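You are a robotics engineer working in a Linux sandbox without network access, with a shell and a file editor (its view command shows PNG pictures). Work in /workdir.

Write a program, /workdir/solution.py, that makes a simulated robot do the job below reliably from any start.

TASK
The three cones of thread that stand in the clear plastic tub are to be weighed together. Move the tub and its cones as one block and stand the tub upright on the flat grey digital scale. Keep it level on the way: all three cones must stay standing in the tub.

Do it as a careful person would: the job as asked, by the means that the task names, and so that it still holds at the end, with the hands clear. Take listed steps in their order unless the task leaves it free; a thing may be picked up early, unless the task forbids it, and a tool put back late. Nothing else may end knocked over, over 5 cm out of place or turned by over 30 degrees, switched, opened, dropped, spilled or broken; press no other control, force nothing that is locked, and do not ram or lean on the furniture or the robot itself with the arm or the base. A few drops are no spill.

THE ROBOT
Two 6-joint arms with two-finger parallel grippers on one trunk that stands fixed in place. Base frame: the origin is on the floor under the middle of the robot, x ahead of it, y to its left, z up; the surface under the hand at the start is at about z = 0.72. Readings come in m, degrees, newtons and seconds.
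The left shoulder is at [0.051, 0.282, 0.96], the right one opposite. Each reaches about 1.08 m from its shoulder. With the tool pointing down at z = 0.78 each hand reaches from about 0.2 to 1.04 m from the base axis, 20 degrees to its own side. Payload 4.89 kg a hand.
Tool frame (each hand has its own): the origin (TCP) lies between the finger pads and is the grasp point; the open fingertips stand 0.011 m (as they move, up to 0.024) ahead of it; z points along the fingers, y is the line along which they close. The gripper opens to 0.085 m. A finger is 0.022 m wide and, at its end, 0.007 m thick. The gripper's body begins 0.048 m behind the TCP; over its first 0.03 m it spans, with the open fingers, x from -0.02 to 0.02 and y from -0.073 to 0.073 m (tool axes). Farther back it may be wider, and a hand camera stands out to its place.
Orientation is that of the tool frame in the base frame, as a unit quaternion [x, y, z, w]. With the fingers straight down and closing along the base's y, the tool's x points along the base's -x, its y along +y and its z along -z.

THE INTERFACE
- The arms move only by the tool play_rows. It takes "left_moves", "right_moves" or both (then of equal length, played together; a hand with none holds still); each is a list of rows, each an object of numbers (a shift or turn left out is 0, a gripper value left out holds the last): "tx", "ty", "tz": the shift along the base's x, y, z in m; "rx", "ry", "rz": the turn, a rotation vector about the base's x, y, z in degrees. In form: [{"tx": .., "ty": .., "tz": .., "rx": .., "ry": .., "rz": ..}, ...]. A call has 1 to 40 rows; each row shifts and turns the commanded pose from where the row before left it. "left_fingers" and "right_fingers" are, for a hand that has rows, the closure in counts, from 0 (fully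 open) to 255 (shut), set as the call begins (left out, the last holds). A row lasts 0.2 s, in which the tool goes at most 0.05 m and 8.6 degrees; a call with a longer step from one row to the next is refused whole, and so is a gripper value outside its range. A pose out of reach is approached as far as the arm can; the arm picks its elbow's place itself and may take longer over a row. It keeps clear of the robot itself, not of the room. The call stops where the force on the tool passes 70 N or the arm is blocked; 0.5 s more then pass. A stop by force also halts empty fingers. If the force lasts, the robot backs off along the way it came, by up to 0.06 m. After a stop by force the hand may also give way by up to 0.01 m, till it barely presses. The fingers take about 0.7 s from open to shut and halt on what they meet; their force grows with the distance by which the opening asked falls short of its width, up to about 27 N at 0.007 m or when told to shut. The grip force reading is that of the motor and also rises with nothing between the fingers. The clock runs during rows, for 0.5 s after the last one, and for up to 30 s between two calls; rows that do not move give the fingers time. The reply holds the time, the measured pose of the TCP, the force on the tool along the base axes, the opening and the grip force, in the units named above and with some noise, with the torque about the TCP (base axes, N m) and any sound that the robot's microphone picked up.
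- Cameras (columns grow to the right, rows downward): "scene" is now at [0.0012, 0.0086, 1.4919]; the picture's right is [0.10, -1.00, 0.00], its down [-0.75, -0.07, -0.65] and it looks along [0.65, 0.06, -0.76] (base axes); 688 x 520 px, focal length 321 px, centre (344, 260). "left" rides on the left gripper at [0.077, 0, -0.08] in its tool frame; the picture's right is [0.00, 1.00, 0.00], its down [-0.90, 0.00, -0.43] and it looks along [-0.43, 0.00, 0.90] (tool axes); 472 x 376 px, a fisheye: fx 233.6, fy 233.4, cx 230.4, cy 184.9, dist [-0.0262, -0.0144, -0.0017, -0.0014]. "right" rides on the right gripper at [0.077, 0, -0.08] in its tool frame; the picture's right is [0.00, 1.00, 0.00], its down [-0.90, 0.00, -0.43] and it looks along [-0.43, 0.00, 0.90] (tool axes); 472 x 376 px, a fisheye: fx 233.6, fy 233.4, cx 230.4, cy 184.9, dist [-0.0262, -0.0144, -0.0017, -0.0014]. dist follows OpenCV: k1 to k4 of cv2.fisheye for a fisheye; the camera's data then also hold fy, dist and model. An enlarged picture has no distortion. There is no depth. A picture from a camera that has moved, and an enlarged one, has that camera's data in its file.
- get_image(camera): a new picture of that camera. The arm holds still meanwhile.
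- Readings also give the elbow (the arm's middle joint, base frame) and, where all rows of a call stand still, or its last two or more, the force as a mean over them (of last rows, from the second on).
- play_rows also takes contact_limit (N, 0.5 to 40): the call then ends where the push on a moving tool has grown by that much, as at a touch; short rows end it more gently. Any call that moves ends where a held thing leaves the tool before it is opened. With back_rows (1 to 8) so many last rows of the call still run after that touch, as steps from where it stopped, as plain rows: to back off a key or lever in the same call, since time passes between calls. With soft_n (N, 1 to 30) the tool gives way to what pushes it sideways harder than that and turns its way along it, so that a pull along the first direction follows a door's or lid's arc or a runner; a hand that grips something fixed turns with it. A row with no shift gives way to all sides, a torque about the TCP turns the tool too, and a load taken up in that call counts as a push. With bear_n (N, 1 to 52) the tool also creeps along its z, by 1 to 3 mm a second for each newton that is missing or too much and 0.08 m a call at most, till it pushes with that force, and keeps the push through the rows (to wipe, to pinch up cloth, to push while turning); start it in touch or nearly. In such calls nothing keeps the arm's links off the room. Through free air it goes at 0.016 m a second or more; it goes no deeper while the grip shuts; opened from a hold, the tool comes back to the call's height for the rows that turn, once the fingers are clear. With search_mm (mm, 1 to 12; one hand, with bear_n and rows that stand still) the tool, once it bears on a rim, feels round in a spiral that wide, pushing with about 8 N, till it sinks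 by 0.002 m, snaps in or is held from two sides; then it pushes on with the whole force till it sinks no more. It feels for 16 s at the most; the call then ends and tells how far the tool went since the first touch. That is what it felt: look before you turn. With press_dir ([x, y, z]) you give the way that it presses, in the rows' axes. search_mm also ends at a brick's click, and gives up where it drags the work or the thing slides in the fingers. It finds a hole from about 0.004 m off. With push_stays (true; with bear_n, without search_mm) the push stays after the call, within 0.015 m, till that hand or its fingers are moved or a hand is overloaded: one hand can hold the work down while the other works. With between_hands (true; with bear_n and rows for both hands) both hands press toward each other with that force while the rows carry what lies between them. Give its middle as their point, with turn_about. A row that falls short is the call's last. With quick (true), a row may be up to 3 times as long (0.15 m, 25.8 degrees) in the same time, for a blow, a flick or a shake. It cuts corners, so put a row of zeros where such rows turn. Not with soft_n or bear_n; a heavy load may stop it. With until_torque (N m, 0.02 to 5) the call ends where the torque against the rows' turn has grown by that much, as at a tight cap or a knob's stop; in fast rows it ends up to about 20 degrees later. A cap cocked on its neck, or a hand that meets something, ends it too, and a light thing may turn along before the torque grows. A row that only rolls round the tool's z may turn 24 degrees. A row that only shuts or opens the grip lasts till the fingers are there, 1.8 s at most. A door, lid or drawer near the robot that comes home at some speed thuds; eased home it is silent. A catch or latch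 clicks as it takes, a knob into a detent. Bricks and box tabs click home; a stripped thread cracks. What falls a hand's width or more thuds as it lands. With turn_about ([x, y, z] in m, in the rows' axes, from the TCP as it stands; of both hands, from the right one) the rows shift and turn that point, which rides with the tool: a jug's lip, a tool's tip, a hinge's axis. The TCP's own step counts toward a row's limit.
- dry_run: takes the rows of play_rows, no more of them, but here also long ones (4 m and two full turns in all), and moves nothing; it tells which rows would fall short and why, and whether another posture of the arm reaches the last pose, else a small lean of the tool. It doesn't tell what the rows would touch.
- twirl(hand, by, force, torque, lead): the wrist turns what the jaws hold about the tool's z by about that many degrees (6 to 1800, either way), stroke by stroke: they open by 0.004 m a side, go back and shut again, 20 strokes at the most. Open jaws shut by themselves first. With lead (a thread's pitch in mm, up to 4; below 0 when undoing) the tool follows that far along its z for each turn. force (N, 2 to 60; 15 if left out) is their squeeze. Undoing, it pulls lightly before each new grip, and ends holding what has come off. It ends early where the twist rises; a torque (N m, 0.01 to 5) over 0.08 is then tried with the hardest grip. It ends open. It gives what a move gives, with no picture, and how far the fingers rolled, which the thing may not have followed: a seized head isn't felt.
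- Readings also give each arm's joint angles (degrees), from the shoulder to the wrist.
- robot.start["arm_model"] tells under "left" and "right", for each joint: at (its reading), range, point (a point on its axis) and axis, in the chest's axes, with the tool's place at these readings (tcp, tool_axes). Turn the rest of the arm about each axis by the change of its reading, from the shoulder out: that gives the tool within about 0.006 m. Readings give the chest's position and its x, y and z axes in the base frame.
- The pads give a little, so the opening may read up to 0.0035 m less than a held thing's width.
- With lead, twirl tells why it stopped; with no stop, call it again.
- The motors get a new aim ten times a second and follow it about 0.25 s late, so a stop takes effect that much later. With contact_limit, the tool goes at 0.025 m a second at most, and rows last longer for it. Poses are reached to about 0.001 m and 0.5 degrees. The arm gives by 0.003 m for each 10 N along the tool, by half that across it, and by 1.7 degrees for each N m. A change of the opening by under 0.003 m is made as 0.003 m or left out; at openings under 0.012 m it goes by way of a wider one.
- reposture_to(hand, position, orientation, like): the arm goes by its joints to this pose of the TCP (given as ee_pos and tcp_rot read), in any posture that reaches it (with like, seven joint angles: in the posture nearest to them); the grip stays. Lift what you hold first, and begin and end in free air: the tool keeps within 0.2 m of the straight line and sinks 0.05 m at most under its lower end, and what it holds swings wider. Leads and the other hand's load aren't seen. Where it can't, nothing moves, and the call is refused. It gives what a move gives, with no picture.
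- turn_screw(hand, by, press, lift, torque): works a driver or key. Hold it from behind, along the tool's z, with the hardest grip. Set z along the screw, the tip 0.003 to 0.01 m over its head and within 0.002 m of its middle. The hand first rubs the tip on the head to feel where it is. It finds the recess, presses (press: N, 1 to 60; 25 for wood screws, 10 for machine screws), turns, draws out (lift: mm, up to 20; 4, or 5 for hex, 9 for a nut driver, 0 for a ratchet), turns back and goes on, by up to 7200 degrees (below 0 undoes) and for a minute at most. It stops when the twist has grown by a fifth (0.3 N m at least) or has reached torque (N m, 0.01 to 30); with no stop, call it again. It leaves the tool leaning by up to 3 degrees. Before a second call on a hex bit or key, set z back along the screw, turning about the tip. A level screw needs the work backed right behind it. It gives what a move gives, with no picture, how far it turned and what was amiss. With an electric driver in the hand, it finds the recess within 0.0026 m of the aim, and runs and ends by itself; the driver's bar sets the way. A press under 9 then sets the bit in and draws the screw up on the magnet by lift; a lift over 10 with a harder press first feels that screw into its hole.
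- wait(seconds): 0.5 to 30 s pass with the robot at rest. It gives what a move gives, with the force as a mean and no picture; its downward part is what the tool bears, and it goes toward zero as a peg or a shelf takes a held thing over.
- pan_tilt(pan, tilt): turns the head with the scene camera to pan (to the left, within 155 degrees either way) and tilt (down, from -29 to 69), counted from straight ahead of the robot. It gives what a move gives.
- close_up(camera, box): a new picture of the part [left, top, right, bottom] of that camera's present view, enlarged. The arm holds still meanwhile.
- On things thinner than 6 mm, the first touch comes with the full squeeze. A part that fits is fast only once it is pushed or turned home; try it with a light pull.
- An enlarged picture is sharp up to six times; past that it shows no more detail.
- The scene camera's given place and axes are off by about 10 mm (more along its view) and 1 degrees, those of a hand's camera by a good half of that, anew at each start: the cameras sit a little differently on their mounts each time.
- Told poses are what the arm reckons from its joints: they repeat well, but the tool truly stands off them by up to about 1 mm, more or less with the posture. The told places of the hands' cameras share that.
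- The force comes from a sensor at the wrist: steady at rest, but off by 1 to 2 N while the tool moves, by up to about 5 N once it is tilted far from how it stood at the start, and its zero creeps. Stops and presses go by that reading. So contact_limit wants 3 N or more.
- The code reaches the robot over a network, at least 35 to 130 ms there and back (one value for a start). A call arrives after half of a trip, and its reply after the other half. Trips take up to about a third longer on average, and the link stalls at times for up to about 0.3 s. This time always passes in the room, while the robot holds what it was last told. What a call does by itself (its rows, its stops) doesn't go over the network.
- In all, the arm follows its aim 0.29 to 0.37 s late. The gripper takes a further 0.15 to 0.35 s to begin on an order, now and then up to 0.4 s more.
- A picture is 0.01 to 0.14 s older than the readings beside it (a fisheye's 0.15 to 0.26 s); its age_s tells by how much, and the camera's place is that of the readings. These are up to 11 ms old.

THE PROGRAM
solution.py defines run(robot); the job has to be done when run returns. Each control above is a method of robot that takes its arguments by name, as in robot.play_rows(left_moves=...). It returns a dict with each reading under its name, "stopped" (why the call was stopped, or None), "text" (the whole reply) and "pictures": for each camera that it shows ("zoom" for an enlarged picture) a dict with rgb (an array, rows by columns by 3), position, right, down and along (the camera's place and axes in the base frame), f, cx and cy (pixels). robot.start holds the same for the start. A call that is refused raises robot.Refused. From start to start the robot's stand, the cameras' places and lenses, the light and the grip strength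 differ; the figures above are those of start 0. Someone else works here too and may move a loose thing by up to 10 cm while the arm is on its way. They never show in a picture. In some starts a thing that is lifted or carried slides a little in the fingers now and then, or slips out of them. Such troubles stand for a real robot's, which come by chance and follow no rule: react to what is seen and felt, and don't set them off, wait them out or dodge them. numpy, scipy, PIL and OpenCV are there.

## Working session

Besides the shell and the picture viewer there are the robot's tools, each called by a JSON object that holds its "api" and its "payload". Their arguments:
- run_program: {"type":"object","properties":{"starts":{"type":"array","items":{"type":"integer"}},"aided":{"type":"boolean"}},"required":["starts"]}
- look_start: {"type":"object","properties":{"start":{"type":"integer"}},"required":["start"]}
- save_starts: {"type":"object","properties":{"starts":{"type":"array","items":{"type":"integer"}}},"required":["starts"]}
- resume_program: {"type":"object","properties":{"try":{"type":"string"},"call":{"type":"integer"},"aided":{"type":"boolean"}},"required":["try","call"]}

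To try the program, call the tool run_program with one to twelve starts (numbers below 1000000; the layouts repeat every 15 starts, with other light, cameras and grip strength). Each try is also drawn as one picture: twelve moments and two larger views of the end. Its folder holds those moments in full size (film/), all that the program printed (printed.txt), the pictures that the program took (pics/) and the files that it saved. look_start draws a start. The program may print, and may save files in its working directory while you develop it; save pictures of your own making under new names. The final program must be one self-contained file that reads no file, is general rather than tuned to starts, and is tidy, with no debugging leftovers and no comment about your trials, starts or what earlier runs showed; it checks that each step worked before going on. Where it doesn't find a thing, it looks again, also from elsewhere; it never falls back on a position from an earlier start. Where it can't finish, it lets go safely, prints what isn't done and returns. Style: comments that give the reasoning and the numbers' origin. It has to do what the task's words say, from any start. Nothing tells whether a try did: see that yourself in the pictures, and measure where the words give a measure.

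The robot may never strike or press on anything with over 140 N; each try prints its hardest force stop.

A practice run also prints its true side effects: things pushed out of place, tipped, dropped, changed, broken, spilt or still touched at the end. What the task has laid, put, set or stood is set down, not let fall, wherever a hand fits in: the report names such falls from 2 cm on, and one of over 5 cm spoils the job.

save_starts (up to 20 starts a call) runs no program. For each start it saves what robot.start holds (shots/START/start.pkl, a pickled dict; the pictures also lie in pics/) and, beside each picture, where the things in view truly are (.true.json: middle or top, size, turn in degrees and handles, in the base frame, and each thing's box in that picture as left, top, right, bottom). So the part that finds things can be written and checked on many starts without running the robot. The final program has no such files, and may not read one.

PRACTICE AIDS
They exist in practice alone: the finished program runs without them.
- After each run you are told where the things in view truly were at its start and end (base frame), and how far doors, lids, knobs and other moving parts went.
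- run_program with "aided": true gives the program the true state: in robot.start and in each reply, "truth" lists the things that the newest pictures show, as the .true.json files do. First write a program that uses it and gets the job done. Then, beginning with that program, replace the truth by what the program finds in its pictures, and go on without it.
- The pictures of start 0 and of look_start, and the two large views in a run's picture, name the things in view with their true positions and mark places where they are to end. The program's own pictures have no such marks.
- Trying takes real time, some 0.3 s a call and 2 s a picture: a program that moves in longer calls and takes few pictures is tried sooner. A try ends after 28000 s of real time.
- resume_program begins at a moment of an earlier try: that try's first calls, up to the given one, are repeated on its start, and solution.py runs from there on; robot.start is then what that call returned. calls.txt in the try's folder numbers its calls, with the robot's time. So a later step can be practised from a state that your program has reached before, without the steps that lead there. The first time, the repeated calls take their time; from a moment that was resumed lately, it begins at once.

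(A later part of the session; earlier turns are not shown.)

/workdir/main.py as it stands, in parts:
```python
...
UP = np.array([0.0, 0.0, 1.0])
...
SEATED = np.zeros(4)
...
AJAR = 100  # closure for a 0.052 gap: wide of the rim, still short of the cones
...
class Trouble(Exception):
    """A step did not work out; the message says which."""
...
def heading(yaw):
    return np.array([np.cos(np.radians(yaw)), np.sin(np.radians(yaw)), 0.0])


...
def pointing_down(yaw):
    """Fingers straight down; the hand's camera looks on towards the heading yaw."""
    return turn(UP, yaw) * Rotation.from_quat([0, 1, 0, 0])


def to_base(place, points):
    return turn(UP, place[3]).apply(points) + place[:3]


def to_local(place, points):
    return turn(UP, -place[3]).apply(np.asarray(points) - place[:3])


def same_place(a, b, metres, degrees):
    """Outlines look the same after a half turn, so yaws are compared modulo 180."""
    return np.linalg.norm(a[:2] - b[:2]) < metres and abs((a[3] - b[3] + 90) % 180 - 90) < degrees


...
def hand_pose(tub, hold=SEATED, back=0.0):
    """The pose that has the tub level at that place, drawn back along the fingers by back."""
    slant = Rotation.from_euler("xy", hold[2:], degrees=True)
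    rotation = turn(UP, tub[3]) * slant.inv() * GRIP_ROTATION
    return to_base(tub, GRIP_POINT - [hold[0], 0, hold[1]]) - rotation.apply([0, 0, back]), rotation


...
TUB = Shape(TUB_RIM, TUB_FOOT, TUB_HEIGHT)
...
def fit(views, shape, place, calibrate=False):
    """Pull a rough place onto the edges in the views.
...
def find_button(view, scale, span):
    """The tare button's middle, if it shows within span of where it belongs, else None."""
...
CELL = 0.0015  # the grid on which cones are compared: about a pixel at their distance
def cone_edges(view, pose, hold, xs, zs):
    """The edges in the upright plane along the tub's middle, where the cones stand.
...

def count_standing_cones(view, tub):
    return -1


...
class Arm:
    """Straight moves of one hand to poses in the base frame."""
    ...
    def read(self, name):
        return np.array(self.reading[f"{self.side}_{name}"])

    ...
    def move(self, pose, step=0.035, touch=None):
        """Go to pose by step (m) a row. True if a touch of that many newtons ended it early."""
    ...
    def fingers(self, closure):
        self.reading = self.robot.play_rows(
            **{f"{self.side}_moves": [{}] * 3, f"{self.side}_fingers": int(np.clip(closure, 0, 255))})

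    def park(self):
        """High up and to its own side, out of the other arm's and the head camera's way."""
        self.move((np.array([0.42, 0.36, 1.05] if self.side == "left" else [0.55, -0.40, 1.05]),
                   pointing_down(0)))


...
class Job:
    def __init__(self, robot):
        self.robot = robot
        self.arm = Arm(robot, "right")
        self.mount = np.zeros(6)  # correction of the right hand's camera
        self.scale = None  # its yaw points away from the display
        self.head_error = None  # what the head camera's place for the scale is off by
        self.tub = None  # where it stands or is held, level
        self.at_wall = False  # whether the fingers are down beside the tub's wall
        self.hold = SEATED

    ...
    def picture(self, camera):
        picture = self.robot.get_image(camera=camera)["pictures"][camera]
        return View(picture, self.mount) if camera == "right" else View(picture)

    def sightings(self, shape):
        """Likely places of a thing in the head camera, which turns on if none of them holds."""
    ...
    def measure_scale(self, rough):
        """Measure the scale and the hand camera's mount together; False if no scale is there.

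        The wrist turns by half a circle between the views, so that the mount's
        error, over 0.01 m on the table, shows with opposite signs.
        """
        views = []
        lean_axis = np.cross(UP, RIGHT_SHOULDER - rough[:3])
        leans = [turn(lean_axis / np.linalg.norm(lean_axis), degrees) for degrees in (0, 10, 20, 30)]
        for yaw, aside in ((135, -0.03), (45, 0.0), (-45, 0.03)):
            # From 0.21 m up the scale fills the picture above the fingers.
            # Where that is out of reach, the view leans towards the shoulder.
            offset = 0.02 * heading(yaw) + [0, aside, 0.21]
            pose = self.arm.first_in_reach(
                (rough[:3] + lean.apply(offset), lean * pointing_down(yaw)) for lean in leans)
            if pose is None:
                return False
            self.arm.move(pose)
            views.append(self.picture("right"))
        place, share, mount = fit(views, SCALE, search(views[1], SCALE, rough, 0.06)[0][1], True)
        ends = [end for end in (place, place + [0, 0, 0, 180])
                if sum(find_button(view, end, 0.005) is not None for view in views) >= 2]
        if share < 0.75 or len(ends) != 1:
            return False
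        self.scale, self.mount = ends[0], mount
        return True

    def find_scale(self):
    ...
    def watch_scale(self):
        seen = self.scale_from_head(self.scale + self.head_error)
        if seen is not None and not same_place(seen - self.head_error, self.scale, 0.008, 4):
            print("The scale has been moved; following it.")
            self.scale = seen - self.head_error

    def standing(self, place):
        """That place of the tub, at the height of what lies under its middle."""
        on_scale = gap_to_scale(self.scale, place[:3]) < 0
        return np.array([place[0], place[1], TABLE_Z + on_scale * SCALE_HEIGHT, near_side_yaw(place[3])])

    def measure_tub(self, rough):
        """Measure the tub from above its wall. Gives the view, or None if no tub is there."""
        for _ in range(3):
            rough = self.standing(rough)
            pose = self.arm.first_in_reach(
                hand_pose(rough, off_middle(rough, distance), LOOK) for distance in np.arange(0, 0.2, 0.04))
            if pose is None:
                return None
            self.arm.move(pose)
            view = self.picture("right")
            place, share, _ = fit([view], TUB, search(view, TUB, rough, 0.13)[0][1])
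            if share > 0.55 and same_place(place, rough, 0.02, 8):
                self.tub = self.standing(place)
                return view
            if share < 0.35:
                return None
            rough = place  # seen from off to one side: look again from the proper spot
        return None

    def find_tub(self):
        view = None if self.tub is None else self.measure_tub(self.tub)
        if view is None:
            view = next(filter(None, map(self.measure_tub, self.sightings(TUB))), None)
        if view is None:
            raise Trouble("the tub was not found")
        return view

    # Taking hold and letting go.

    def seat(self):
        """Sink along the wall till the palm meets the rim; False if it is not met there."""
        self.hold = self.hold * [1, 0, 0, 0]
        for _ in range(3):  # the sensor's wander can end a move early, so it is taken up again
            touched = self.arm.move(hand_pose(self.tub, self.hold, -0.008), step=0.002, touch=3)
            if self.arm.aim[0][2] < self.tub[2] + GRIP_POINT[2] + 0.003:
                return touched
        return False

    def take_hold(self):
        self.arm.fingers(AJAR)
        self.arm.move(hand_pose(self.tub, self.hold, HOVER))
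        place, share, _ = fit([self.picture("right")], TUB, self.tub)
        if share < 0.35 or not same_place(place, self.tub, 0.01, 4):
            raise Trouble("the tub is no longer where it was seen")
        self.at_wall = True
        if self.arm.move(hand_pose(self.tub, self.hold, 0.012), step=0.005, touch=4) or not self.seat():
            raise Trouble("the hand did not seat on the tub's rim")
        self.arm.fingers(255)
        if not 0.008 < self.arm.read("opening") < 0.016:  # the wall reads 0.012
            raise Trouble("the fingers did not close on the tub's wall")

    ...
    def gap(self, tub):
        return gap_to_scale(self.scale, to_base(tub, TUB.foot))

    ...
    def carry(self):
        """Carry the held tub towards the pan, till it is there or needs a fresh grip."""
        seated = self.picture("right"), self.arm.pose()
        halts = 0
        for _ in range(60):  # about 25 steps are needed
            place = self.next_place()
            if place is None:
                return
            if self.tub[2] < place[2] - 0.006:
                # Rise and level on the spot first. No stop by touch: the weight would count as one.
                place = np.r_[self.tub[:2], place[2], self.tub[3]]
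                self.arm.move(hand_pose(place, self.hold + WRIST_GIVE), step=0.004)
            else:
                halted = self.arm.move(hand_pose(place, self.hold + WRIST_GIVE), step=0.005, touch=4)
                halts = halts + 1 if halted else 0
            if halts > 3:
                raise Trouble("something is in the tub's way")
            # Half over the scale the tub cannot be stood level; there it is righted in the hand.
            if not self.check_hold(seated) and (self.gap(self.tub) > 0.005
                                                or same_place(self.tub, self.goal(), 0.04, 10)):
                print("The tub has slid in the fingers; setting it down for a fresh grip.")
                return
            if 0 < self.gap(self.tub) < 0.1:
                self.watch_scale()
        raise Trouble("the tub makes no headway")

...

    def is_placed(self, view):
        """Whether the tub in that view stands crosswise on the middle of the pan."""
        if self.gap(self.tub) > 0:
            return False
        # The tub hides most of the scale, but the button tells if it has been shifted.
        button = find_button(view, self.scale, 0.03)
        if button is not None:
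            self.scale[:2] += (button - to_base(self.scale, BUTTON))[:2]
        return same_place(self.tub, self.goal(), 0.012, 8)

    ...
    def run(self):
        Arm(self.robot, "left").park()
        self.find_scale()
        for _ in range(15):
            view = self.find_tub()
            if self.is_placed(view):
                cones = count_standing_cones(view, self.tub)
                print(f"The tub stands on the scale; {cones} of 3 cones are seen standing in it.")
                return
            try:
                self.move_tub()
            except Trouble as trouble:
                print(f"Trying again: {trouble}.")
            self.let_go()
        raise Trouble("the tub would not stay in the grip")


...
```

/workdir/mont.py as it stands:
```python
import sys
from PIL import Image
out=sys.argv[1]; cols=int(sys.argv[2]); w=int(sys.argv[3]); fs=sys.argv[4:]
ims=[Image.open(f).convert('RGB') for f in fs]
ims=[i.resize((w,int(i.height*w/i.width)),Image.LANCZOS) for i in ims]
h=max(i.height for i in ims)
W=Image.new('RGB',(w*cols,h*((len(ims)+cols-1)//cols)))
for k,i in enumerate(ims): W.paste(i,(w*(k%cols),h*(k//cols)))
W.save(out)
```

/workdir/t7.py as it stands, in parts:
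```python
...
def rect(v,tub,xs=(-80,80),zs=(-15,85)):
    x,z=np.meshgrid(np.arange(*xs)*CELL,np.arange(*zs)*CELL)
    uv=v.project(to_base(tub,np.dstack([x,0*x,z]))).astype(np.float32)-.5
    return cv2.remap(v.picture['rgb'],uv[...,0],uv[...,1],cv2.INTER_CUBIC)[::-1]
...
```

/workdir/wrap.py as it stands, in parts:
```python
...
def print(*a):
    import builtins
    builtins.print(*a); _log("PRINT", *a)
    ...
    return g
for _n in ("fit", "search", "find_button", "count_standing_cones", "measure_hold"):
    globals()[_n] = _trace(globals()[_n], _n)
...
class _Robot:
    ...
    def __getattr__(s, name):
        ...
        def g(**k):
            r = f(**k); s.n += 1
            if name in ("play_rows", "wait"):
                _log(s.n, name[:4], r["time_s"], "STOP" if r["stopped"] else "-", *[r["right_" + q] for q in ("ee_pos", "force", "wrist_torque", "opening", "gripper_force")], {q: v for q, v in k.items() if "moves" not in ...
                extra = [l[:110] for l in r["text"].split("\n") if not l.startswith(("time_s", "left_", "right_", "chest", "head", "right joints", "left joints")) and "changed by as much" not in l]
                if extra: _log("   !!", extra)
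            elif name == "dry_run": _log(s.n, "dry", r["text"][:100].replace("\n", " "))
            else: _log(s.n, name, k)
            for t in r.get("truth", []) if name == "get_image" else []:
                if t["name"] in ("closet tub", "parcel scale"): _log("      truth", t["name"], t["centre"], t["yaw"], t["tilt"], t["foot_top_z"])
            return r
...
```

View /tmp/a.png

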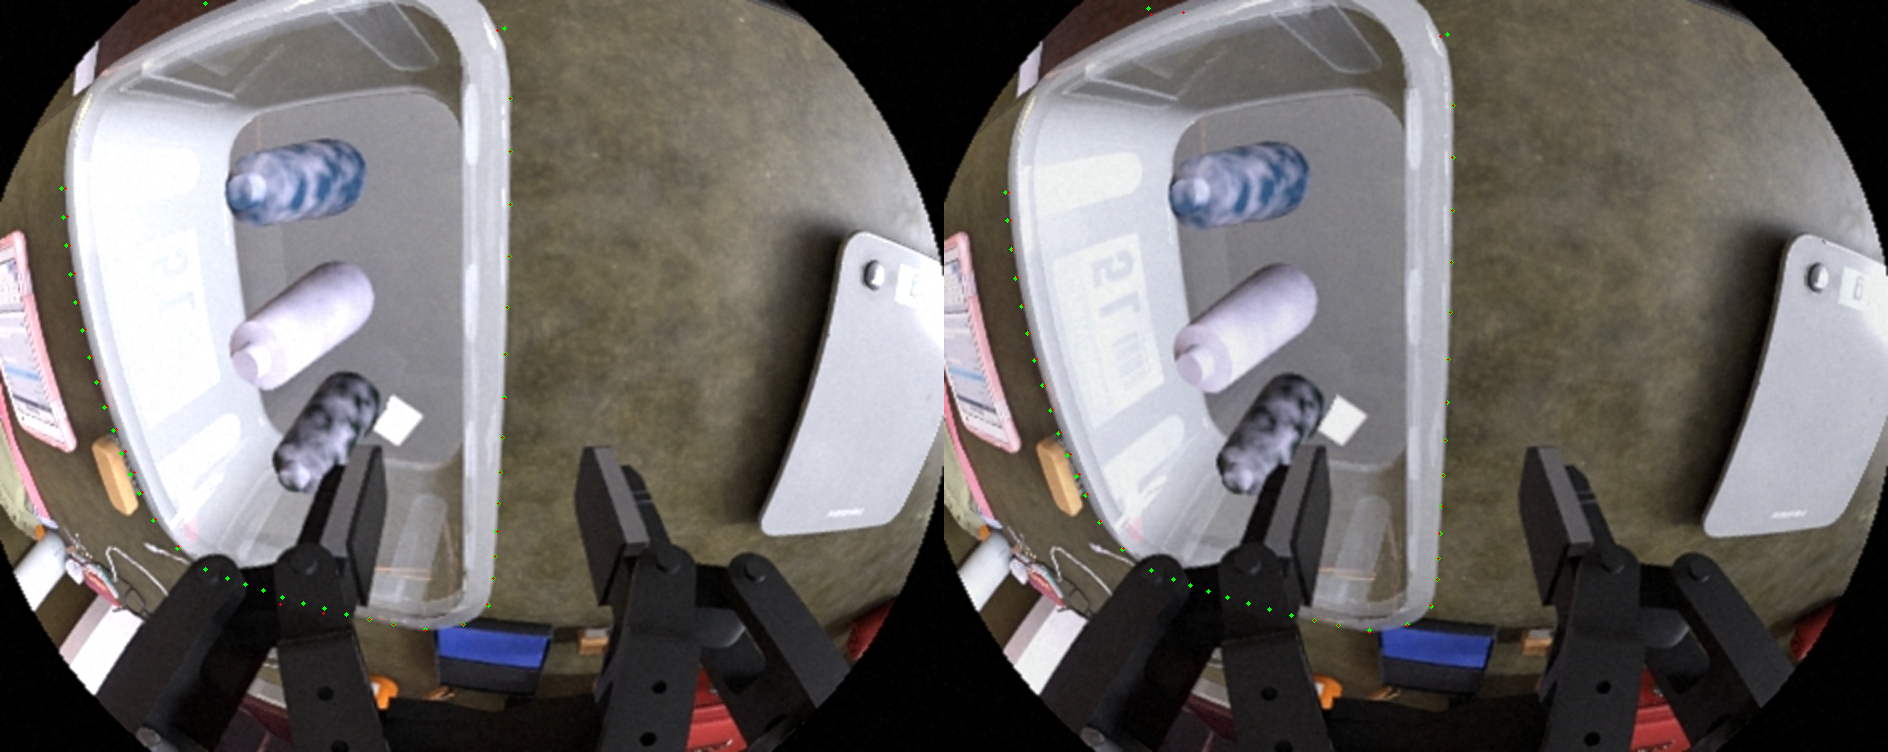

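```bash
cd /workdir && sed -i 's/v.project(to_base(tub,np.dstack(\[x,0\*x,z\])))/v.project(held_points(hand_pose(tub),SEATED,np.dstack([x,0*x,z])))/' t7.py && python t7.py
```

```text
runs/010_start3/pics/021_right.png look ['0.99 0 0', '1.00 0 0', '0.99 0 0']
runs/010_start3/pics/024_right.png look ['0.54 -1 4', '0.76 -1 1', '0.52 0 -1']
runs/010_start3/pics/029_right.png hover 0.44 0 5 second 0.23
runs/010_start3/pics/060_right.png look ['0.50 0 0', '0.57 0 1', '0.51 2 -3']
runs/010_start3/pics/064_right.png hover 0.49 0 2 second 0.25
runs/010_start3/pics/129_right.png look ['0.49 0 -1', '0.52 1 -4', '0.44 3 -4']
runs/011_start1/pics/023_right.png look ['0.99 0 0', '0.99 0 0', '0.99 0 0']
runs/011_start1/pics/027_right.png look ['0.55 0 0', '0.83 0 -1', '0.56 -1 1']
runs/011_start1/pics/031_right.png hover 0.49 0 6 second 0.29
runs/011_start1/pics/100_right.png look ['0.48 0 0', '0.50 0 -4', '0.46 1 -1']
runs/011_start11/pics/021_right.png look ['0.99 0 0', '1.00 0 0', '0.99 0 0']
runs/011_start11/pics/024_right.png look ['0.61 1 3', '0.90 0 -1', '0.70 0 1']
runs/011_start11/pics/029_right.png hover 0.50 -1 1 second 0.24
runs/011_start11/pics/101_right.png look ['0.48 0 1', '0.47 1 -1', '0.48 0 1']
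runs/011_start3/pics/021_right.png look ['0.99 0 0', '1.00 0 0', '0.99 0 0']
runs/011_start3/pics/024_right.png look ['0.58 0 4', '0.87 0 0', '0.61 -2 4']
runs/011_start3/pics/029_right.png hover 0.45 -1 3 second 0.24
runs/011_start3/pics/062_right.png look ['0.44 0 4', '0.56 0 1', '0.49 0 3']
runs/011_start3/pics/066_right.png hover 0.50 -1 3 second 0.26
runs/011_start3/pics/121_right.png look ['0.46 0 4', '0.52 1 -4', '0.42 0 2']
runs/011_start7/pics/023_right.png look ['0.99 0 0', '1.00 0 0', '0.99 0 0']
runs/011_start7/pics/028_right.png hover 0.50 -1 0 second 0.24
runs/011_start7/pics/031_right.png look ['0.72 -1 1', '0.91 0 -1', '0.75 -1 1']
runs/011_start7/pics/036_right.png hover 0.53 0 2 second 0.28
runs/011_start7/pics/104_right.png look ['0.53 0 1', '0.55 0 -1', '0.51 0 0']
```

View /tmp/a.png

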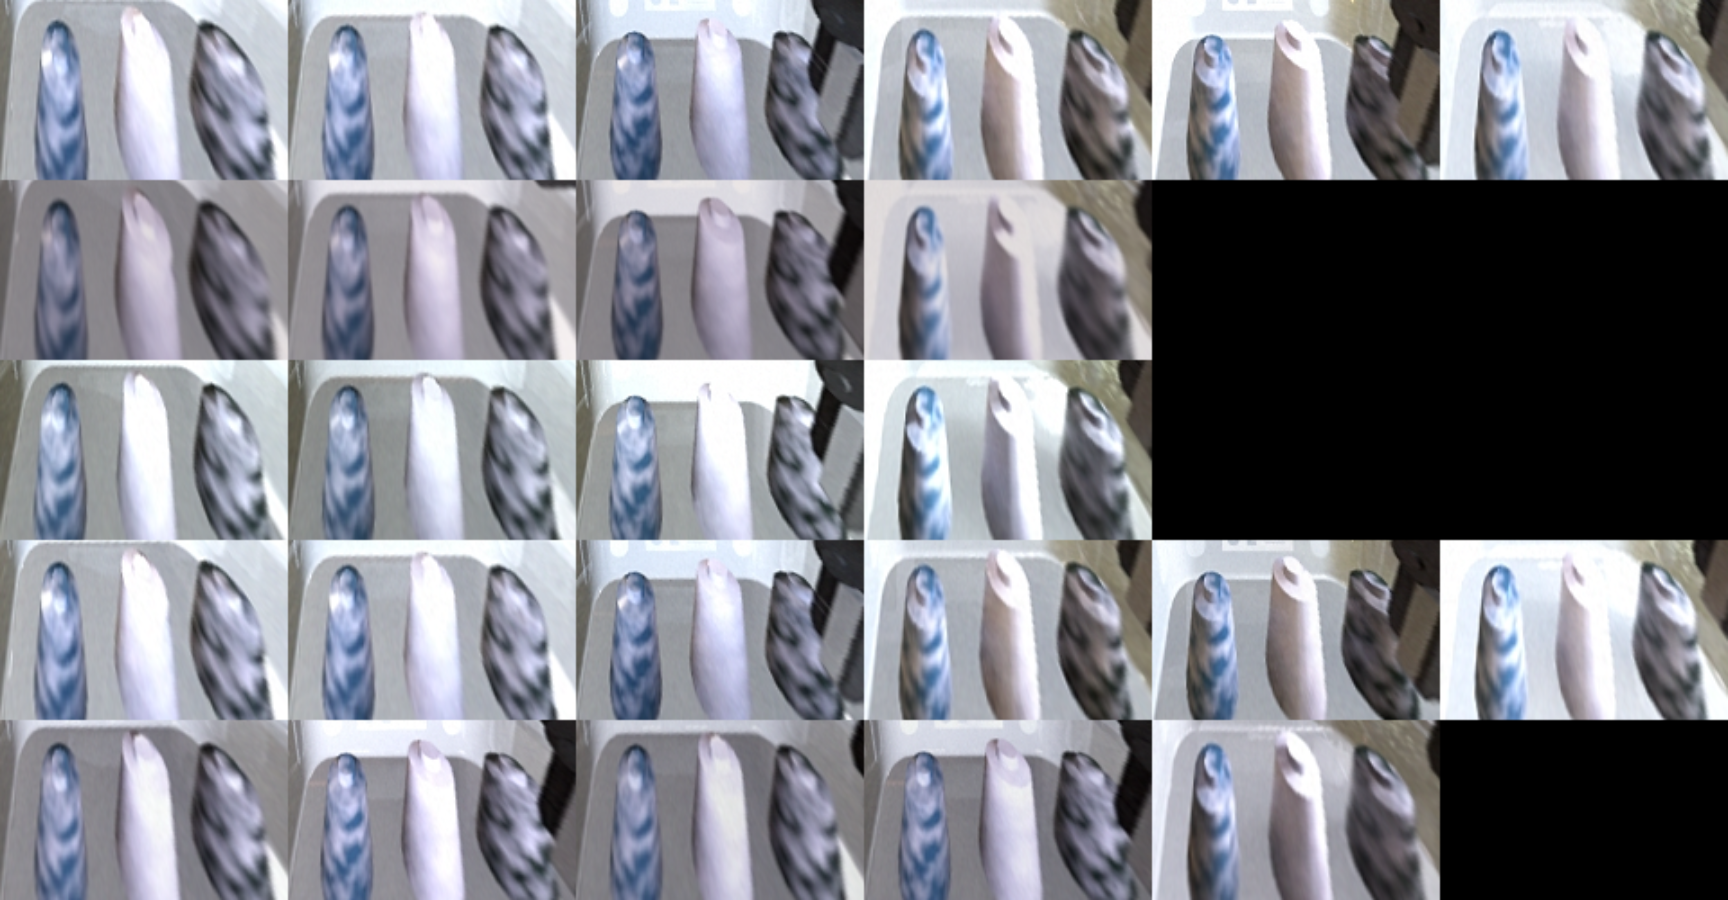

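```bash
cd /workdir && python - <<'EOF'
s=open('main.py').read()
s=s.replace('''def count_standing_cones(view, tub):
    return -1
''','''def match_cones(then, now, xs, leeway):
    """Find the cones of one sight of the standing tub, a (view, place) pair, in another.

    Gives the match (0 to 1) and the shift along the tub (m), sought within leeway cells.
    """
    pattern = cone_edges(then[0], hand_pose(then[1]), SEATED, xs, (0, 72))
    edges = cone_edges(now[0], hand_pose(now[1]), SEATED, (xs[0] - leeway, xs[1] + leeway), (-10, 82))
    _, match, _, (column, _) = cv2.minMaxLoc(cv2.matchTemplate(edges, pattern, cv2.TM_CCORR_NORMED))
    return match, (column - leeway) * CELL


def count_standing_cones(first, last):
    """How many of the cones, one to each third of the tub, still look as they did at first."""
    return sum(match_cones(first, last, (x, x + 46), 10)[0] > 0.3 for x in (-70, -23, 24))
''')
s=s.replace('''        self.tub = None  # where it stands or is held, level
''','''        self.tub = None  # where it stands or is held, level
        self.sights = []  # (view, place) of each measuring of the tub
''')
s=s.replace('''        """Measure the tub from above its wall. Gives the view, or None if no tub is there."""''','''        """Measure the tub from above its wall; False if no tub is there."""''')
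s=s.replace('''            if pose is None:
                return None
            self.arm.move(pose)
            view = self.picture("right")
            place, share, _ = fit([view], TUB, search''','''            if pose is None:
                return False
            self.arm.move(pose)
            view = self.picture("right")
            place, share, _ = fit([view], TUB, search''')
s=s.replace('''                self.tub = self.standing(place)
                return view
            if share < 0.35:
                return None
            rough = place  # seen from off to one side: look again from the proper spot
        return None

    def find_tub(self):
        view = None if self.tub is None else self.measure_tub(self.tub)
        if view is None:
            view = next(filter(None, map(self.measure_tub, self.sightings(TUB))), None)
        if view is None:
            raise Trouble("the tub was not found")
        return view
''','''                self.tub = self.standing(place)
                self.sights.append((view, self.tub.copy()))
                return True
            if share < 0.35:
                return False
            rough = place  # seen from off to one side: look again from the proper spot
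        return False

    def find_tub(self):
        """Look where it was last; if it is not there, wherever the head camera suggests."""
        if self.tub is not None and self.measure_tub(self.tub):
            return
        if not any(map(self.measure_tub, self.sightings(TUB))):
            raise Trouble("the tub was not found")

    def tub_has_moved(self):
        """A last look from just above the rim, where the tub's ends are out of view.

        The near wall, a quarter of the outline, tells of a move across, the cones of one along.
        """
        view = self.picture("right")
        place, share, _ = fit([view], TUB, self.tub)
        across = to_local(self.tub, place[:3])[1]
        along = match_cones(self.sights[-1], (view, self.tub), (-67, 67), 70)[1]
        return share < 0.25 or max(abs(across), abs(along)) > 0.01 or abs(place[3] - self.tub[3]) > 4
''')
s=s.replace('''        place, share, _ = fit([self.picture("right")], TUB, self.tub)
        if share < 0.35 or not same_place(place, self.tub, 0.01, 4):
            raise''','''        if self.tub_has_moved():
            raise''')
s=s.replace('''            if 0 < self.gap(self.tub) < 0.1:
                self.watch_scale()''','''            if self.gap(self.tub) > 0:
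                self.watch_scale()''')
s=s.replace('''    def is_placed(self, view):
        """Whether the tub in that view stands crosswise on the middle of the pan."""''','''    def is_placed(self):
        """Whether the tub as last measured stands crosswise on the middle of the pan."""''')
s=s.replace("button = find_button(view, self.scale, 0.03)","button = find_button(self.sights[-1][0], self.scale, 0.03)")
s=s.replace('''            view = self.find_tub()
            if self.is_placed(view):
                cones = count_standing_cones(view, self.tub)
                print(f"The tub stands on the scale; {cones} of 3 cones are seen standing in it.")
                return''','''            self.find_tub()
            if self.is_placed():
                cones = count_standing_cones(self.sights[0], self.sights[-1])
                print("Done: the tub stands on the scale with its three cones upright." if cones == 3 else
                      f"Not done: the tub stands on the scale, but only {cones} of 3 cones are seen upright.")
                return''')
open('main.py','w').write(s)
w=open('wrap.py').read()
w=w.replace('"count_standing_cones", "measure_hold"','"count_standing_cones", "measure_hold", "match_cones"')
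w=w.replace('''if t["name"] in ("closet tub", "parcel scale"):''','''if t["name"] in ("closet tub", "parcel scale") or ("cone" in t["name"] and t["tilt"] > 3):''')
open('wrap.py','w').write(w)
EOF
cat > exp_knock.py <<'EOF'

def run(robot):
    robot = _Robot(robot)
    job = Job(robot); Arm(robot, "left").park(); job.find_scale(); job.find_tub()
    arm, tub = job.arm, job.tub.copy()
    rng = np.random.default_rng(int(abs(robot.start["right_ee_pos"][0]) * 1e4))
    k = int(abs(robot.start["right_ee_pos"][0]) * 1e4) % 4
    plans = [[(-0.07, 90), (0.07, -90), (0, 90)], [(0, -90), (-0.07, -90), (0.07, 90)], [(-0.07, 135), (0.07, 45), (0, -135)], [(0.07, -45), (0, -45), (-0.07, -120)]]
    for x, d in plans[k]:
        arm.fingers(255)
        rot = pointing_down(tub[3])
        p0 = np.array([x, 0, 0.085]) - 0.04 * heading(d)
        arm.move((to_base(tub, p0 + [0, 0, 0.09]), rot))
        arm.move((to_base(tub, p0), rot), step=0.01, touch=8)
        arm.move((to_base(tub, p0 + 0.07 * heading(d)), rot), step=0.01, touch=8)
        arm.move((arm.aim[0] + 0.1 * UP, rot))
        arm.fingers(AJAR)
        job.find_tub()
        print(k, x, d, [round(match_cones(job.sights[0], job.sights[-1], (x, x + 46), 10)[0], 2) for x in (-70, -23, 24)], [(t["name"], t["tilt"]) for t in robot.get_image(camera="right")["truth"] if "cone" in t["name"]])
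    arm.park()
EOF
cat main.py wrap.py exp_knock.py > solution.py
```

```text
(no output)
```

{"api": "run_program", "payload": {"starts": [0,1,2,3,9], "aided": true}}

```text
start 0: the program crashed; ended at 55 s after 37 calls; force stops 0; side effects: thread cone was pushed out of place; thread cone was pushed out of place; picture: runs/012_start0/film.png
truly, at the start (base frame, m): closet tub middle [0.877, -0.184, 0.776], turned 45.0 degrees; parcel scale pan top [0.656, 0.119, 0.738], turned -45.0 degrees; cone of thread middle [0.827, -0.233, 0.766], turned -45.0 degrees; parcel scale middle [0.643, 0.106, 0.729], turned -45.0 degrees; parcel scale tare button middle [0.622, 0.006, 0.739], slid to -0.0 (shut 0.0, open 0.002); cone of thread middle [0.877, -0.184, 0.772], turned -45.0 degrees; rolled socks middle [0.7, 0.46, 0.75], turned -25.0 degrees; folded baby t-shirt middle [0.47, 0.456, 0.729], turned -44.0 degrees; cone of thread middle [0.926, -0.134, 0.766], turned -45.0 degrees; cash box key middle [0.891, 0.329, 0.752], turned to 90.0 degrees (shut 0.0, open 90.0)
truly, at the end (base frame, m): closet tub middle [0.877, -0.184, 0.776], turned 45.0 degrees; parcel scale pan top [0.656, 0.119, 0.738], turned -45.0 degrees; cone of thread middle [0.962, -0.171, 0.766], turned -42.0 degrees; cone of thread middle [0.877, -0.184, 0.772], turned -45.0 degrees; cone of thread middle [0.789, -0.195, 0.766], turned -50.0 degrees; clothes peg middle [1.032, -0.014, 0.725], turned -35.0 degrees; tumbler middle [1.124, -0.064, 0.766], turned -45.0 degrees; marker pen middle [1.16, -0.184, 0.729], turned 25.0 degrees; ink pad middle [1.035, 0.116, 0.728], turned -45.0 degrees; small scrubbing brush middle [1.223, -0.262, 0.737], turned 35.0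 degrees; rubber stamp middle [0.94, 0.177, 0.759], turned -40.0 degrees; folded baby t-shirt middle [0.47, 0.456, 0.729], turned -44.0 degrees; eraser middle [1.245, -0.028, 0.726], turned -45.0 degrees; ink pad lid middle [1.087, 0.168, 0.729], turned to 180.0 degrees (shut 0.0, open 180.0); parcel scale tare button middle [0.622, 0.006, 0.739], slid to -0.0 (shut 0.0, open 0.002); parcel scale middle [0.643, 0.106, 0.729], turned -45.0 degrees
truly, parts that move: parcel scale tare button slides from 0 (shut) to 2 (open) mm: -0 at the start, -0 to -0 on the way, -0 at the end; cash box key turns from 0 (shut) to 90 (open) degrees: 90 at the start, 90 to 90 on the way, 90 at the end; cash box lid turns from 0 (shut) to 105 (open) degrees: -0 at the start, -0 to -0 on the way, -0 at the end; ink pad lid turns from 0 (shut) to 180 (open) degrees: 180 at the start, 180 to 180 on the way, 180 at the end
0 -0.07 90 [0.14, 0.93, 0.93] [('cone of thread', 0), ('cone of thread', 0), ('cone of thread', 0)]
Traceback (most recent call last):
  File "solution.py", line 754, in run
    arm.move((arm.aim[0] + 0.1 * UP, rot))
    ~~~~~~~~^^^^^^^^^^^^^^^^^^^^^^^^^^^^^^
  File "solution.py", line 381, in move
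    raise Trouble(f"the {self.side} hand did not get where it was sent")
<run_path>.Trouble: the right hand did not get where it was sent

start 1: the program crashed; ended at 31 s after 27 calls; force stops 0; side effects: none; picture: runs/012_start1/film.png
truly, at the start (base frame, m): closet tub middle [0.948, -0.113, 0.776], turned 45.0 degrees; parcel scale pan top [0.727, 0.19, 0.738], turned -45.0 degrees; parcel scale middle [0.714, 0.177, 0.729], turned -45.0 degrees; folded baby t-shirt middle [0.541, 0.527, 0.729], turned -44.0 degrees; rolled socks middle [0.771, 0.53, 0.75], turned -25.0 degrees; parcel scale tare button middle [0.692, 0.077, 0.739], slid to -0.0 (shut 0.0, open 0.002); cone of thread middle [0.898, -0.163, 0.766], turned -45.0 degrees; cash box key middle [0.962, 0.399, 0.752], turned to 90.0 degrees (shut 0.0, open 90.0); cone of thread middle [0.948, -0.113, 0.772], turned -45.0 degrees
truly, at the end (base frame, m): closet tub middle [0.948, -0.113, 0.776], turned 45.0 degrees; parcel scale pan top [0.727, 0.19, 0.738], turned -45.0 degrees; cone of thread middle [0.948, -0.113, 0.772], turned -45.0 degrees; cone of thread middle [0.898, -0.163, 0.766], turned -45.0 degrees; cone of thread middle [0.997, -0.064, 0.766], turned -45.0 degrees; clothes peg middle [1.103, 0.057, 0.725], turned -35.0 degrees; parcel scale tare button middle [0.692, 0.077, 0.739], slid to -0.0 (shut 0.0, open 0.002); tumbler middle [1.195, 0.007, 0.766], turned -45.0 degrees; parcel scale middle [0.714, 0.177, 0.729], turned -45.0 degrees; rubber stamp middle [1.011, 0.247, 0.759], turned -40.0 degrees; ink pad middle [1.106, 0.186, 0.728], turned -45.0 degrees; folded baby t-shirt middle [0.541, 0.527, 0.729], turned -44.0 degrees; marker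 pen middle [1.23, -0.113, 0.729], turned 25.0 degrees; ink pad lid middle [1.158, 0.239, 0.729], turned to 180.0 degrees (shut 0.0, open 180.0); small scrubbing brush middle [1.294, -0.191, 0.737], turned 35.0 degrees
truly, parts that move: parcel scale tare button slides from 0 (shut) to 2 (open) mm: -0 at the start, -0 to -0 on the way, -0 at the end; cash box key turns from 0 (shut) to 90 (open) degrees: 90 at the start, 90 to 90 on the way, 90 at the end; ink pad lid turns from 0 (shut) to 180 (open) degrees: 180 at the start, 180 to 180 on the way, 180 at the end
Traceback (most recent call last):
  File "solution.py", line 751, in run
    arm.move((to_base(tub, p0 + [0, 0, 0.09]), rot))
    ~~~~~~~~^^^^^^^^^^^^^^^^^^^^^^^^^^^^^^^^^^^^^^^^
  File "solution.py", line 381, in move
    raise Trouble(f"the {self.side} hand did not get where it was sent")
<run_path>.Trouble: the right hand did not get where it was sent

start 2: the program crashed; ended at 77 s after 56 calls; force stops 0; side effects: none; picture: runs/012_start2/film.png
truly, at the start (base frame, m): closet tub middle [0.912, -0.148, 0.776], turned 45.0 degrees; parcel scale pan top [0.692, 0.154, 0.738], turned -45.0 degrees; parcel scale middle [0.679, 0.141, 0.729], turned -45.0 degrees; parcel scale tare button middle [0.657, 0.042, 0.739], slid to -0.0 (shut 0.0, open 0.002); folded baby t-shirt middle [0.506, 0.491, 0.729], turned -44.0 degrees; cone of thread middle [0.863, -0.198, 0.766], turned -45.0 degrees
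truly, at the end (base frame, m): closet tub middle [0.912, -0.148, 0.776], turned 45.0 degrees; parcel scale pan top [0.692, 0.154, 0.738], turned -45.0 degrees; folded baby t-shirt middle [0.506, 0.491, 0.729], turned -44.0 degrees
truly, parts that move: parcel scale tare button slides from 0 (shut) to 2 (open) mm: -0 at the start, -0 to -0 on the way, -0 at the end; cash box key turns from 0 (shut) to 90 (open) degrees: 90 at the start, 90 to 90 on the way, 90 at the end; cash box lid turns from 0 (shut) to 105 (open) degrees: -0 at the start, -0 to -0 on the way, -0 at the end
Traceback (most recent call last):
  File "solution.py", line 742, in run
    job = Job(robot); Arm(robot, "left").park(); job.find_scale(); job.find_tub()
                                                 ~~~~~~~~~~~~~~^^
  File "solution.py", line 472, in find_scale
    raise Trouble("the scale was not found")
<run_path>.Trouble: the scale was not found

start 3: the program crashed; ended at 58 s after 37 calls; force stops 0; side effects: none; picture: runs/012_start3/film.png
truly, at the start (base frame, m): closet tub middle [0.877, -0.184, 0.776], turned 45.0 degrees; parcel scale pan top [0.656, 0.119, 0.738], turned -45.0 degrees; parcel scale middle [0.643, 0.106, 0.729], turned -45.0 degrees; parcel scale tare button middle [0.622, 0.006, 0.739], slid to -0.0 (shut 0.0, open 0.002); cash box key middle [0.891, 0.329, 0.752], turned to 90.0 degrees (shut 0.0, open 90.0); rolled socks middle [0.7, 0.46, 0.75], turned -25.0 degrees; rubber stamp middle [0.94, 0.177, 0.759], turned -40.0 degrees; cone of thread middle [0.827, -0.233, 0.766], turned -45.0 degrees; cash box lid middle [0.953, 0.387, 0.796], turned to -0.0 degrees (shut 0.0, open 105.0); cone of thread middle [0.877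, -0.184, 0.772], turned -45.0 degrees; folded baby t-shirt middle [0.47, 0.456, 0.729], turned -44.0 degrees; cash box middle [0.955, 0.389, 0.746], turned -45.0 degrees; battery desk lamp middle [0.785, 0.559, 0.948], turned -45.0 degrees; ink pad middle [1.035, 0.116, 0.728], turned -45.0 degrees
truly, at the end (base frame, m): closet tub middle [0.877, -0.184, 0.776], turned 45.0 degrees; parcel scale pan top [0.656, 0.119, 0.738], turned -45.0 degrees; cone of thread middle [0.922, -0.097, 0.766], turned -54.0 degrees; cone of thread middle [0.877, -0.184, 0.772], turned -45.0 degrees; clothes peg middle [1.032, -0.014, 0.725], turned -35.0 degrees; cone of thread middle [0.791, -0.228, 0.766], turned -42.0 degrees; tumbler middle [1.124, -0.064, 0.766], turned -45.0 degrees; ink pad middle [1.035, 0.116, 0.728], turned -45.0 degrees; marker pen middle [1.16, -0.184, 0.729], turned 25.0 degrees; rubber stamp middle [0.94, 0.177, 0.759], turned -40.0 degrees; ink pad lid middle [1.087, 0.168, 0.729], turned to 180.0 degrees (shut 0.0, open 180.0); parcel scale tare button middle [0.622, 0.006, 0.739], slid to -0.0 (shut 0.0, open 0.002); folded baby t-shirt middle [0.47, 0.456, 0.729], turned -44.0 degrees; eraser middle [1.245, -0.028, 0.726], turned -45.0 degrees; small scrubbing brush middle [1.223, -0.262, 0.737], turned 35.0 degrees; parcel scale middle [0.643, 0.106, 0.729], turned -45.0 degrees
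truly, parts that move: parcel scale tare button slides from 0 (shut) to 2 (open) mm: -0 at the start, -0 to -0 on the way, -0 at the end; cash box key turns from 0 (shut) to 90 (open) degrees: 90 at the start, 90 to 90 on the way, 90 at the end; cash box lid turns from 0 (shut) to 105 (open) degrees: -0 at the start, -0 to -0 on the way, -0 at the end; ink pad lid turns from 0 (shut) to 180 (open) degrees: 180 at the start, 180 to 180 on the way, 180 at the end
2 -0.07 135 [0.21, 0.91, 0.84] [('cone of thread', 0), ('cone of thread', 0), ('cone of thread', 0)]
Traceback (most recent call last):
  File "solution.py", line 754, in run
    arm.move((arm.aim[0] + 0.1 * UP, rot))
    ~~~~~~~~^^^^^^^^^^^^^^^^^^^^^^^^^^^^^^
  File "solution.py", line 381, in move
    raise Trouble(f"the {self.side} hand did not get where it was sent")
<run_path>.Trouble: the right hand did not get where it was sent

start 9: the program crashed; ended at 62 s after 41 calls; force stops 0; side effects: thread cone was pushed out of place; thread cone was pushed out of place; picture: runs/012_start9/film.png
truly, at the start (base frame, m): closet tub middle [0.877, -0.184, 0.776], turned 45.0 degrees; parcel scale pan top [0.656, 0.119, 0.738], turned -45.0 degrees; parcel scale middle [0.643, 0.106, 0.729], turned -45.0 degrees; parcel scale tare button middle [0.622, 0.006, 0.739], slid to -0.0 (shut 0.0, open 0.002); cone of thread middle [0.827, -0.233, 0.766], turned -45.0 degrees; cone of thread middle [0.877, -0.184, 0.772], turned -45.0 degrees; folded baby t-shirt middle [0.47, 0.456, 0.729], turned -44.0 degrees; rolled socks middle [0.7, 0.46, 0.75], turned -25.0 degrees; cone of thread middle [0.926, -0.134, 0.766], turned -45.0 degrees
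truly, at the end (base frame, m): closet tub middle [0.877, -0.184, 0.776], turned 45.0 degrees; parcel scale pan top [0.656, 0.119, 0.738], turned -45.0 degrees; cone of thread middle [0.926, -0.134, 0.766], turned -45.0 degrees; cone of thread middle [0.916, -0.223, 0.772], turned -43.0 degrees; cone of thread middle [0.867, -0.272, 0.766], turned -41.0 degrees; clothes peg middle [1.032, -0.014, 0.725], turned -35.0 degrees; tumbler middle [1.124, -0.064, 0.766], turned -45.0 degrees; marker pen middle [1.16, -0.184, 0.729], turned 25.0 degrees; ink pad middle [1.035, 0.116, 0.728], turned -45.0 degrees; folded baby t-shirt middle [0.47, 0.456, 0.729], turned -44.0 degrees; small scrubbing brush middle [1.223, -0.262, 0.737], turned 35.0 degrees; rubber stamp middle [0.94, 0.177, 0.759], turned -40.0 degrees; parcel scale tare button middle [0.622, 0.006, 0.739], slid to -0.0 (shut 0.0, open 0.002); eraser middle [1.245, -0.028, 0.726], turned -45.0 degrees; ink pad lid middle [1.087, 0.168, 0.729], turned to 180.0 degrees (shut 0.0, open 180.0); parcel scale middle [0.643, 0.106, 0.729], turned -45.0 degrees
truly, parts that move: parcel scale tare button slides from 0 (shut) to 2 (open) mm: -0 at the start, -0 to -0 on the way, -0 at the end; cash box key turns from 0 (shut) to 90 (open) degrees: 90 at the start, 90 to 90 on the way, 90 at the end; cash box lid turns from 0 (shut) to 105 (open) degrees: -0 at the start, -0 to -0 on the way, -0 at the end; ink pad lid turns from 0 (shut) to 180 (open) degrees: 180 at the start, 180 to 180 on the way, 180 at the end
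1 0 -90 [0.69, 0.23, 0.7] [('cone of thread', 0), ('cone of thread', 0), ('cone of thread', 0)]
1 -0.07 -90 [0.11, 0.25, 0.67] [('cone of thread', 0), ('cone of thread', 0), ('cone of thread', 0)]
Traceback (most recent call last):
  File "solution.py", line 751, in run
    arm.move((to_base(tub, p0 + [0, 0, 0.09]), rot))
    ~~~~~~~~^^^^^^^^^^^^^^^^^^^^^^^^^^^^^^^^^^^^^^^^
  File "solution.py", line 381, in move
    raise Trouble(f"the {self.side} hand did not get where it was sent")
<run_path>.Trouble: the right hand did not get where it was sent
```

```bash
cd /workdir && grep -v truth runs/012_start2/log.txt | cut -c1-200 | head -50; ls runs/012_start2/pics | grep png | head -12; python mont.py /tmp/m1.png 2 688 $(ls runs/012_start2/pics/*.png | grep -v 000_ | head -4)
```

```text
1 play 2.1 - [0.5775, -0.271, 1.0646] [-0.1, 0.2, 0.0] [-0.02, -0.02, 0.01] 0.0853 0.0 
2 play 3.7 - [0.55, -0.4, 1.0501] [0.0, 1.0, 0.8] [-0.13, 0.01, 0.0] 0.0853 0.1 
3 get_image {'camera': 'scene'}
    search -> ((0.891, [ 0.67  0.14  0.72 48.  ]), (0.675, [ 0.16 -0.43  0.72 96.  ]))
    fit -> ([ 0.6686  0.1333  0.72   45.694 ], 0.500, [])
4 dry every row is in reach
5 play 8.8 - [0.6535, 0.1181, 0.9299] [-0.3, 0.0, 1.0] [0.0, -0.07, 0.0] 0.0853 0.0 
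6 get_image {'camera': 'right'}
7 dry every row is in reach
8 play 12.3 - [0.6827, 0.1483, 0.9298] [-0.5, -0.2, 0.4] [0.06, -0.1, 0.0] 0.0853 0.1 
9 get_image {'camera': 'right'}
10 dry every row is in reach
11 play 15.7 - [0.6829, 0.149, 0.9302] [0.2, 0.6, 0.1] [-0.08, 0.0, 0.0] 0.0853 0.1 
12 get_image {'camera': 'right'}
    search -> ((0.959, [ 0.6786  0.1433  0.72   48.    ]))
    fit -> ([ 0.6792  0.1411  0.72   45.0815], 1.000, [-0.      0.0048 -0.0046  0.0022  0.0023 -0.0007])
    find_button -> [0.6588 0.0428 0.741 ]
    find_button -> [0.6581 0.0406 0.741 ]
    find_button -> [0.6581 0.0421 0.741 ]
    find_button -> None
    find_button -> None
    find_button -> None
13 play 20.1 - [0.5497, -0.3996, 1.0489] [-0.3, 0.3, 0.7] [-0.04, -0.04, 0.01] 0.0853 0.1 
14 get_image {'camera': 'scene'}
    search -> ((0.893, [ 0.6792  0.1311  0.72   48.    ]), (0.439, [ 0.5792  0.0511  0.72   42.    ]))
    fit -> ([ 0.6705  0.1317  0.72   43.7041], 0.482, [])
15 play 21.2 - [0.55, -0.3996, 1.0501] [0.1, 0.3, 0.9] [-0.03, 0.01, -0.01] 0.0853 0.0 
16 pan_tilt {'pan': 0, 'tilt': 45}
17 get_image {'camera': 'scene'}
    search -> ((0.973, [ 0.68  0.14  0.72 48.  ]), (0.676, [ 0.15 -0.43  0.72 84.  ]))
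    fit -> ([ 0.6849  0.1389  0.72   45.4054], 0.500, [])
18 dry every row is in reach
19 play 27.5 - [0.6695, 0.1219, 0.9294] [-0.3, 0.3, 0.3] [-0.02, -0.04, 0.0] 0.0853 0.2 
20 get_image {'camera': 'right'}
21 dry every row is in reach
22 play 31.0 - [0.7005, 0.1533, 0.9305] [-0.2, 0.3, 0.5] [-0.05, -0.04, -0.02] 0.0853 0.0 
23 get_image {'camera': 'right'}
24 dry every row is in reach
25 play 34.5 - [0.6989, 0.1539, 0.9299] [0.0, 0.2, 0.8] [-0.02, 0.0, -0.03] 0.0853 0.0 
26 get_image {'camera': 'right'}
    search -> ((0.988, [ 0.6749  0.1389  0.72   42.    ]))
    fit -> ([ 0.6793  0.1411  0.72   45.0513], 1.000, [ 0.0001  0.0048 -0.0046  0.0009  0.0033 -0.0013])
    find_button -> [0.6581 0.042  0.741 ]
    find_button -> [0.6581 0.0406 0.741 ]
    find_button -> [0.6574 0.0413 0.741 ]
    find_button -> None
    find_button -> None
    find_button -> None
27 play 39.0 - [0.5489, -0.4003, 1.0507] [0.1, 1.0, 0.6] [-0.11, 0.01, -0.01] 0.0853 0.1 
28 get_image {'camera': 'scene'}
000_left.png
000_right.png
000_scene.png
003_scene.png
007_right.png
010_right.png
014_right.png
016_scene.png
019_scene.png
023_right.png
026_right.png
030_right.png
```

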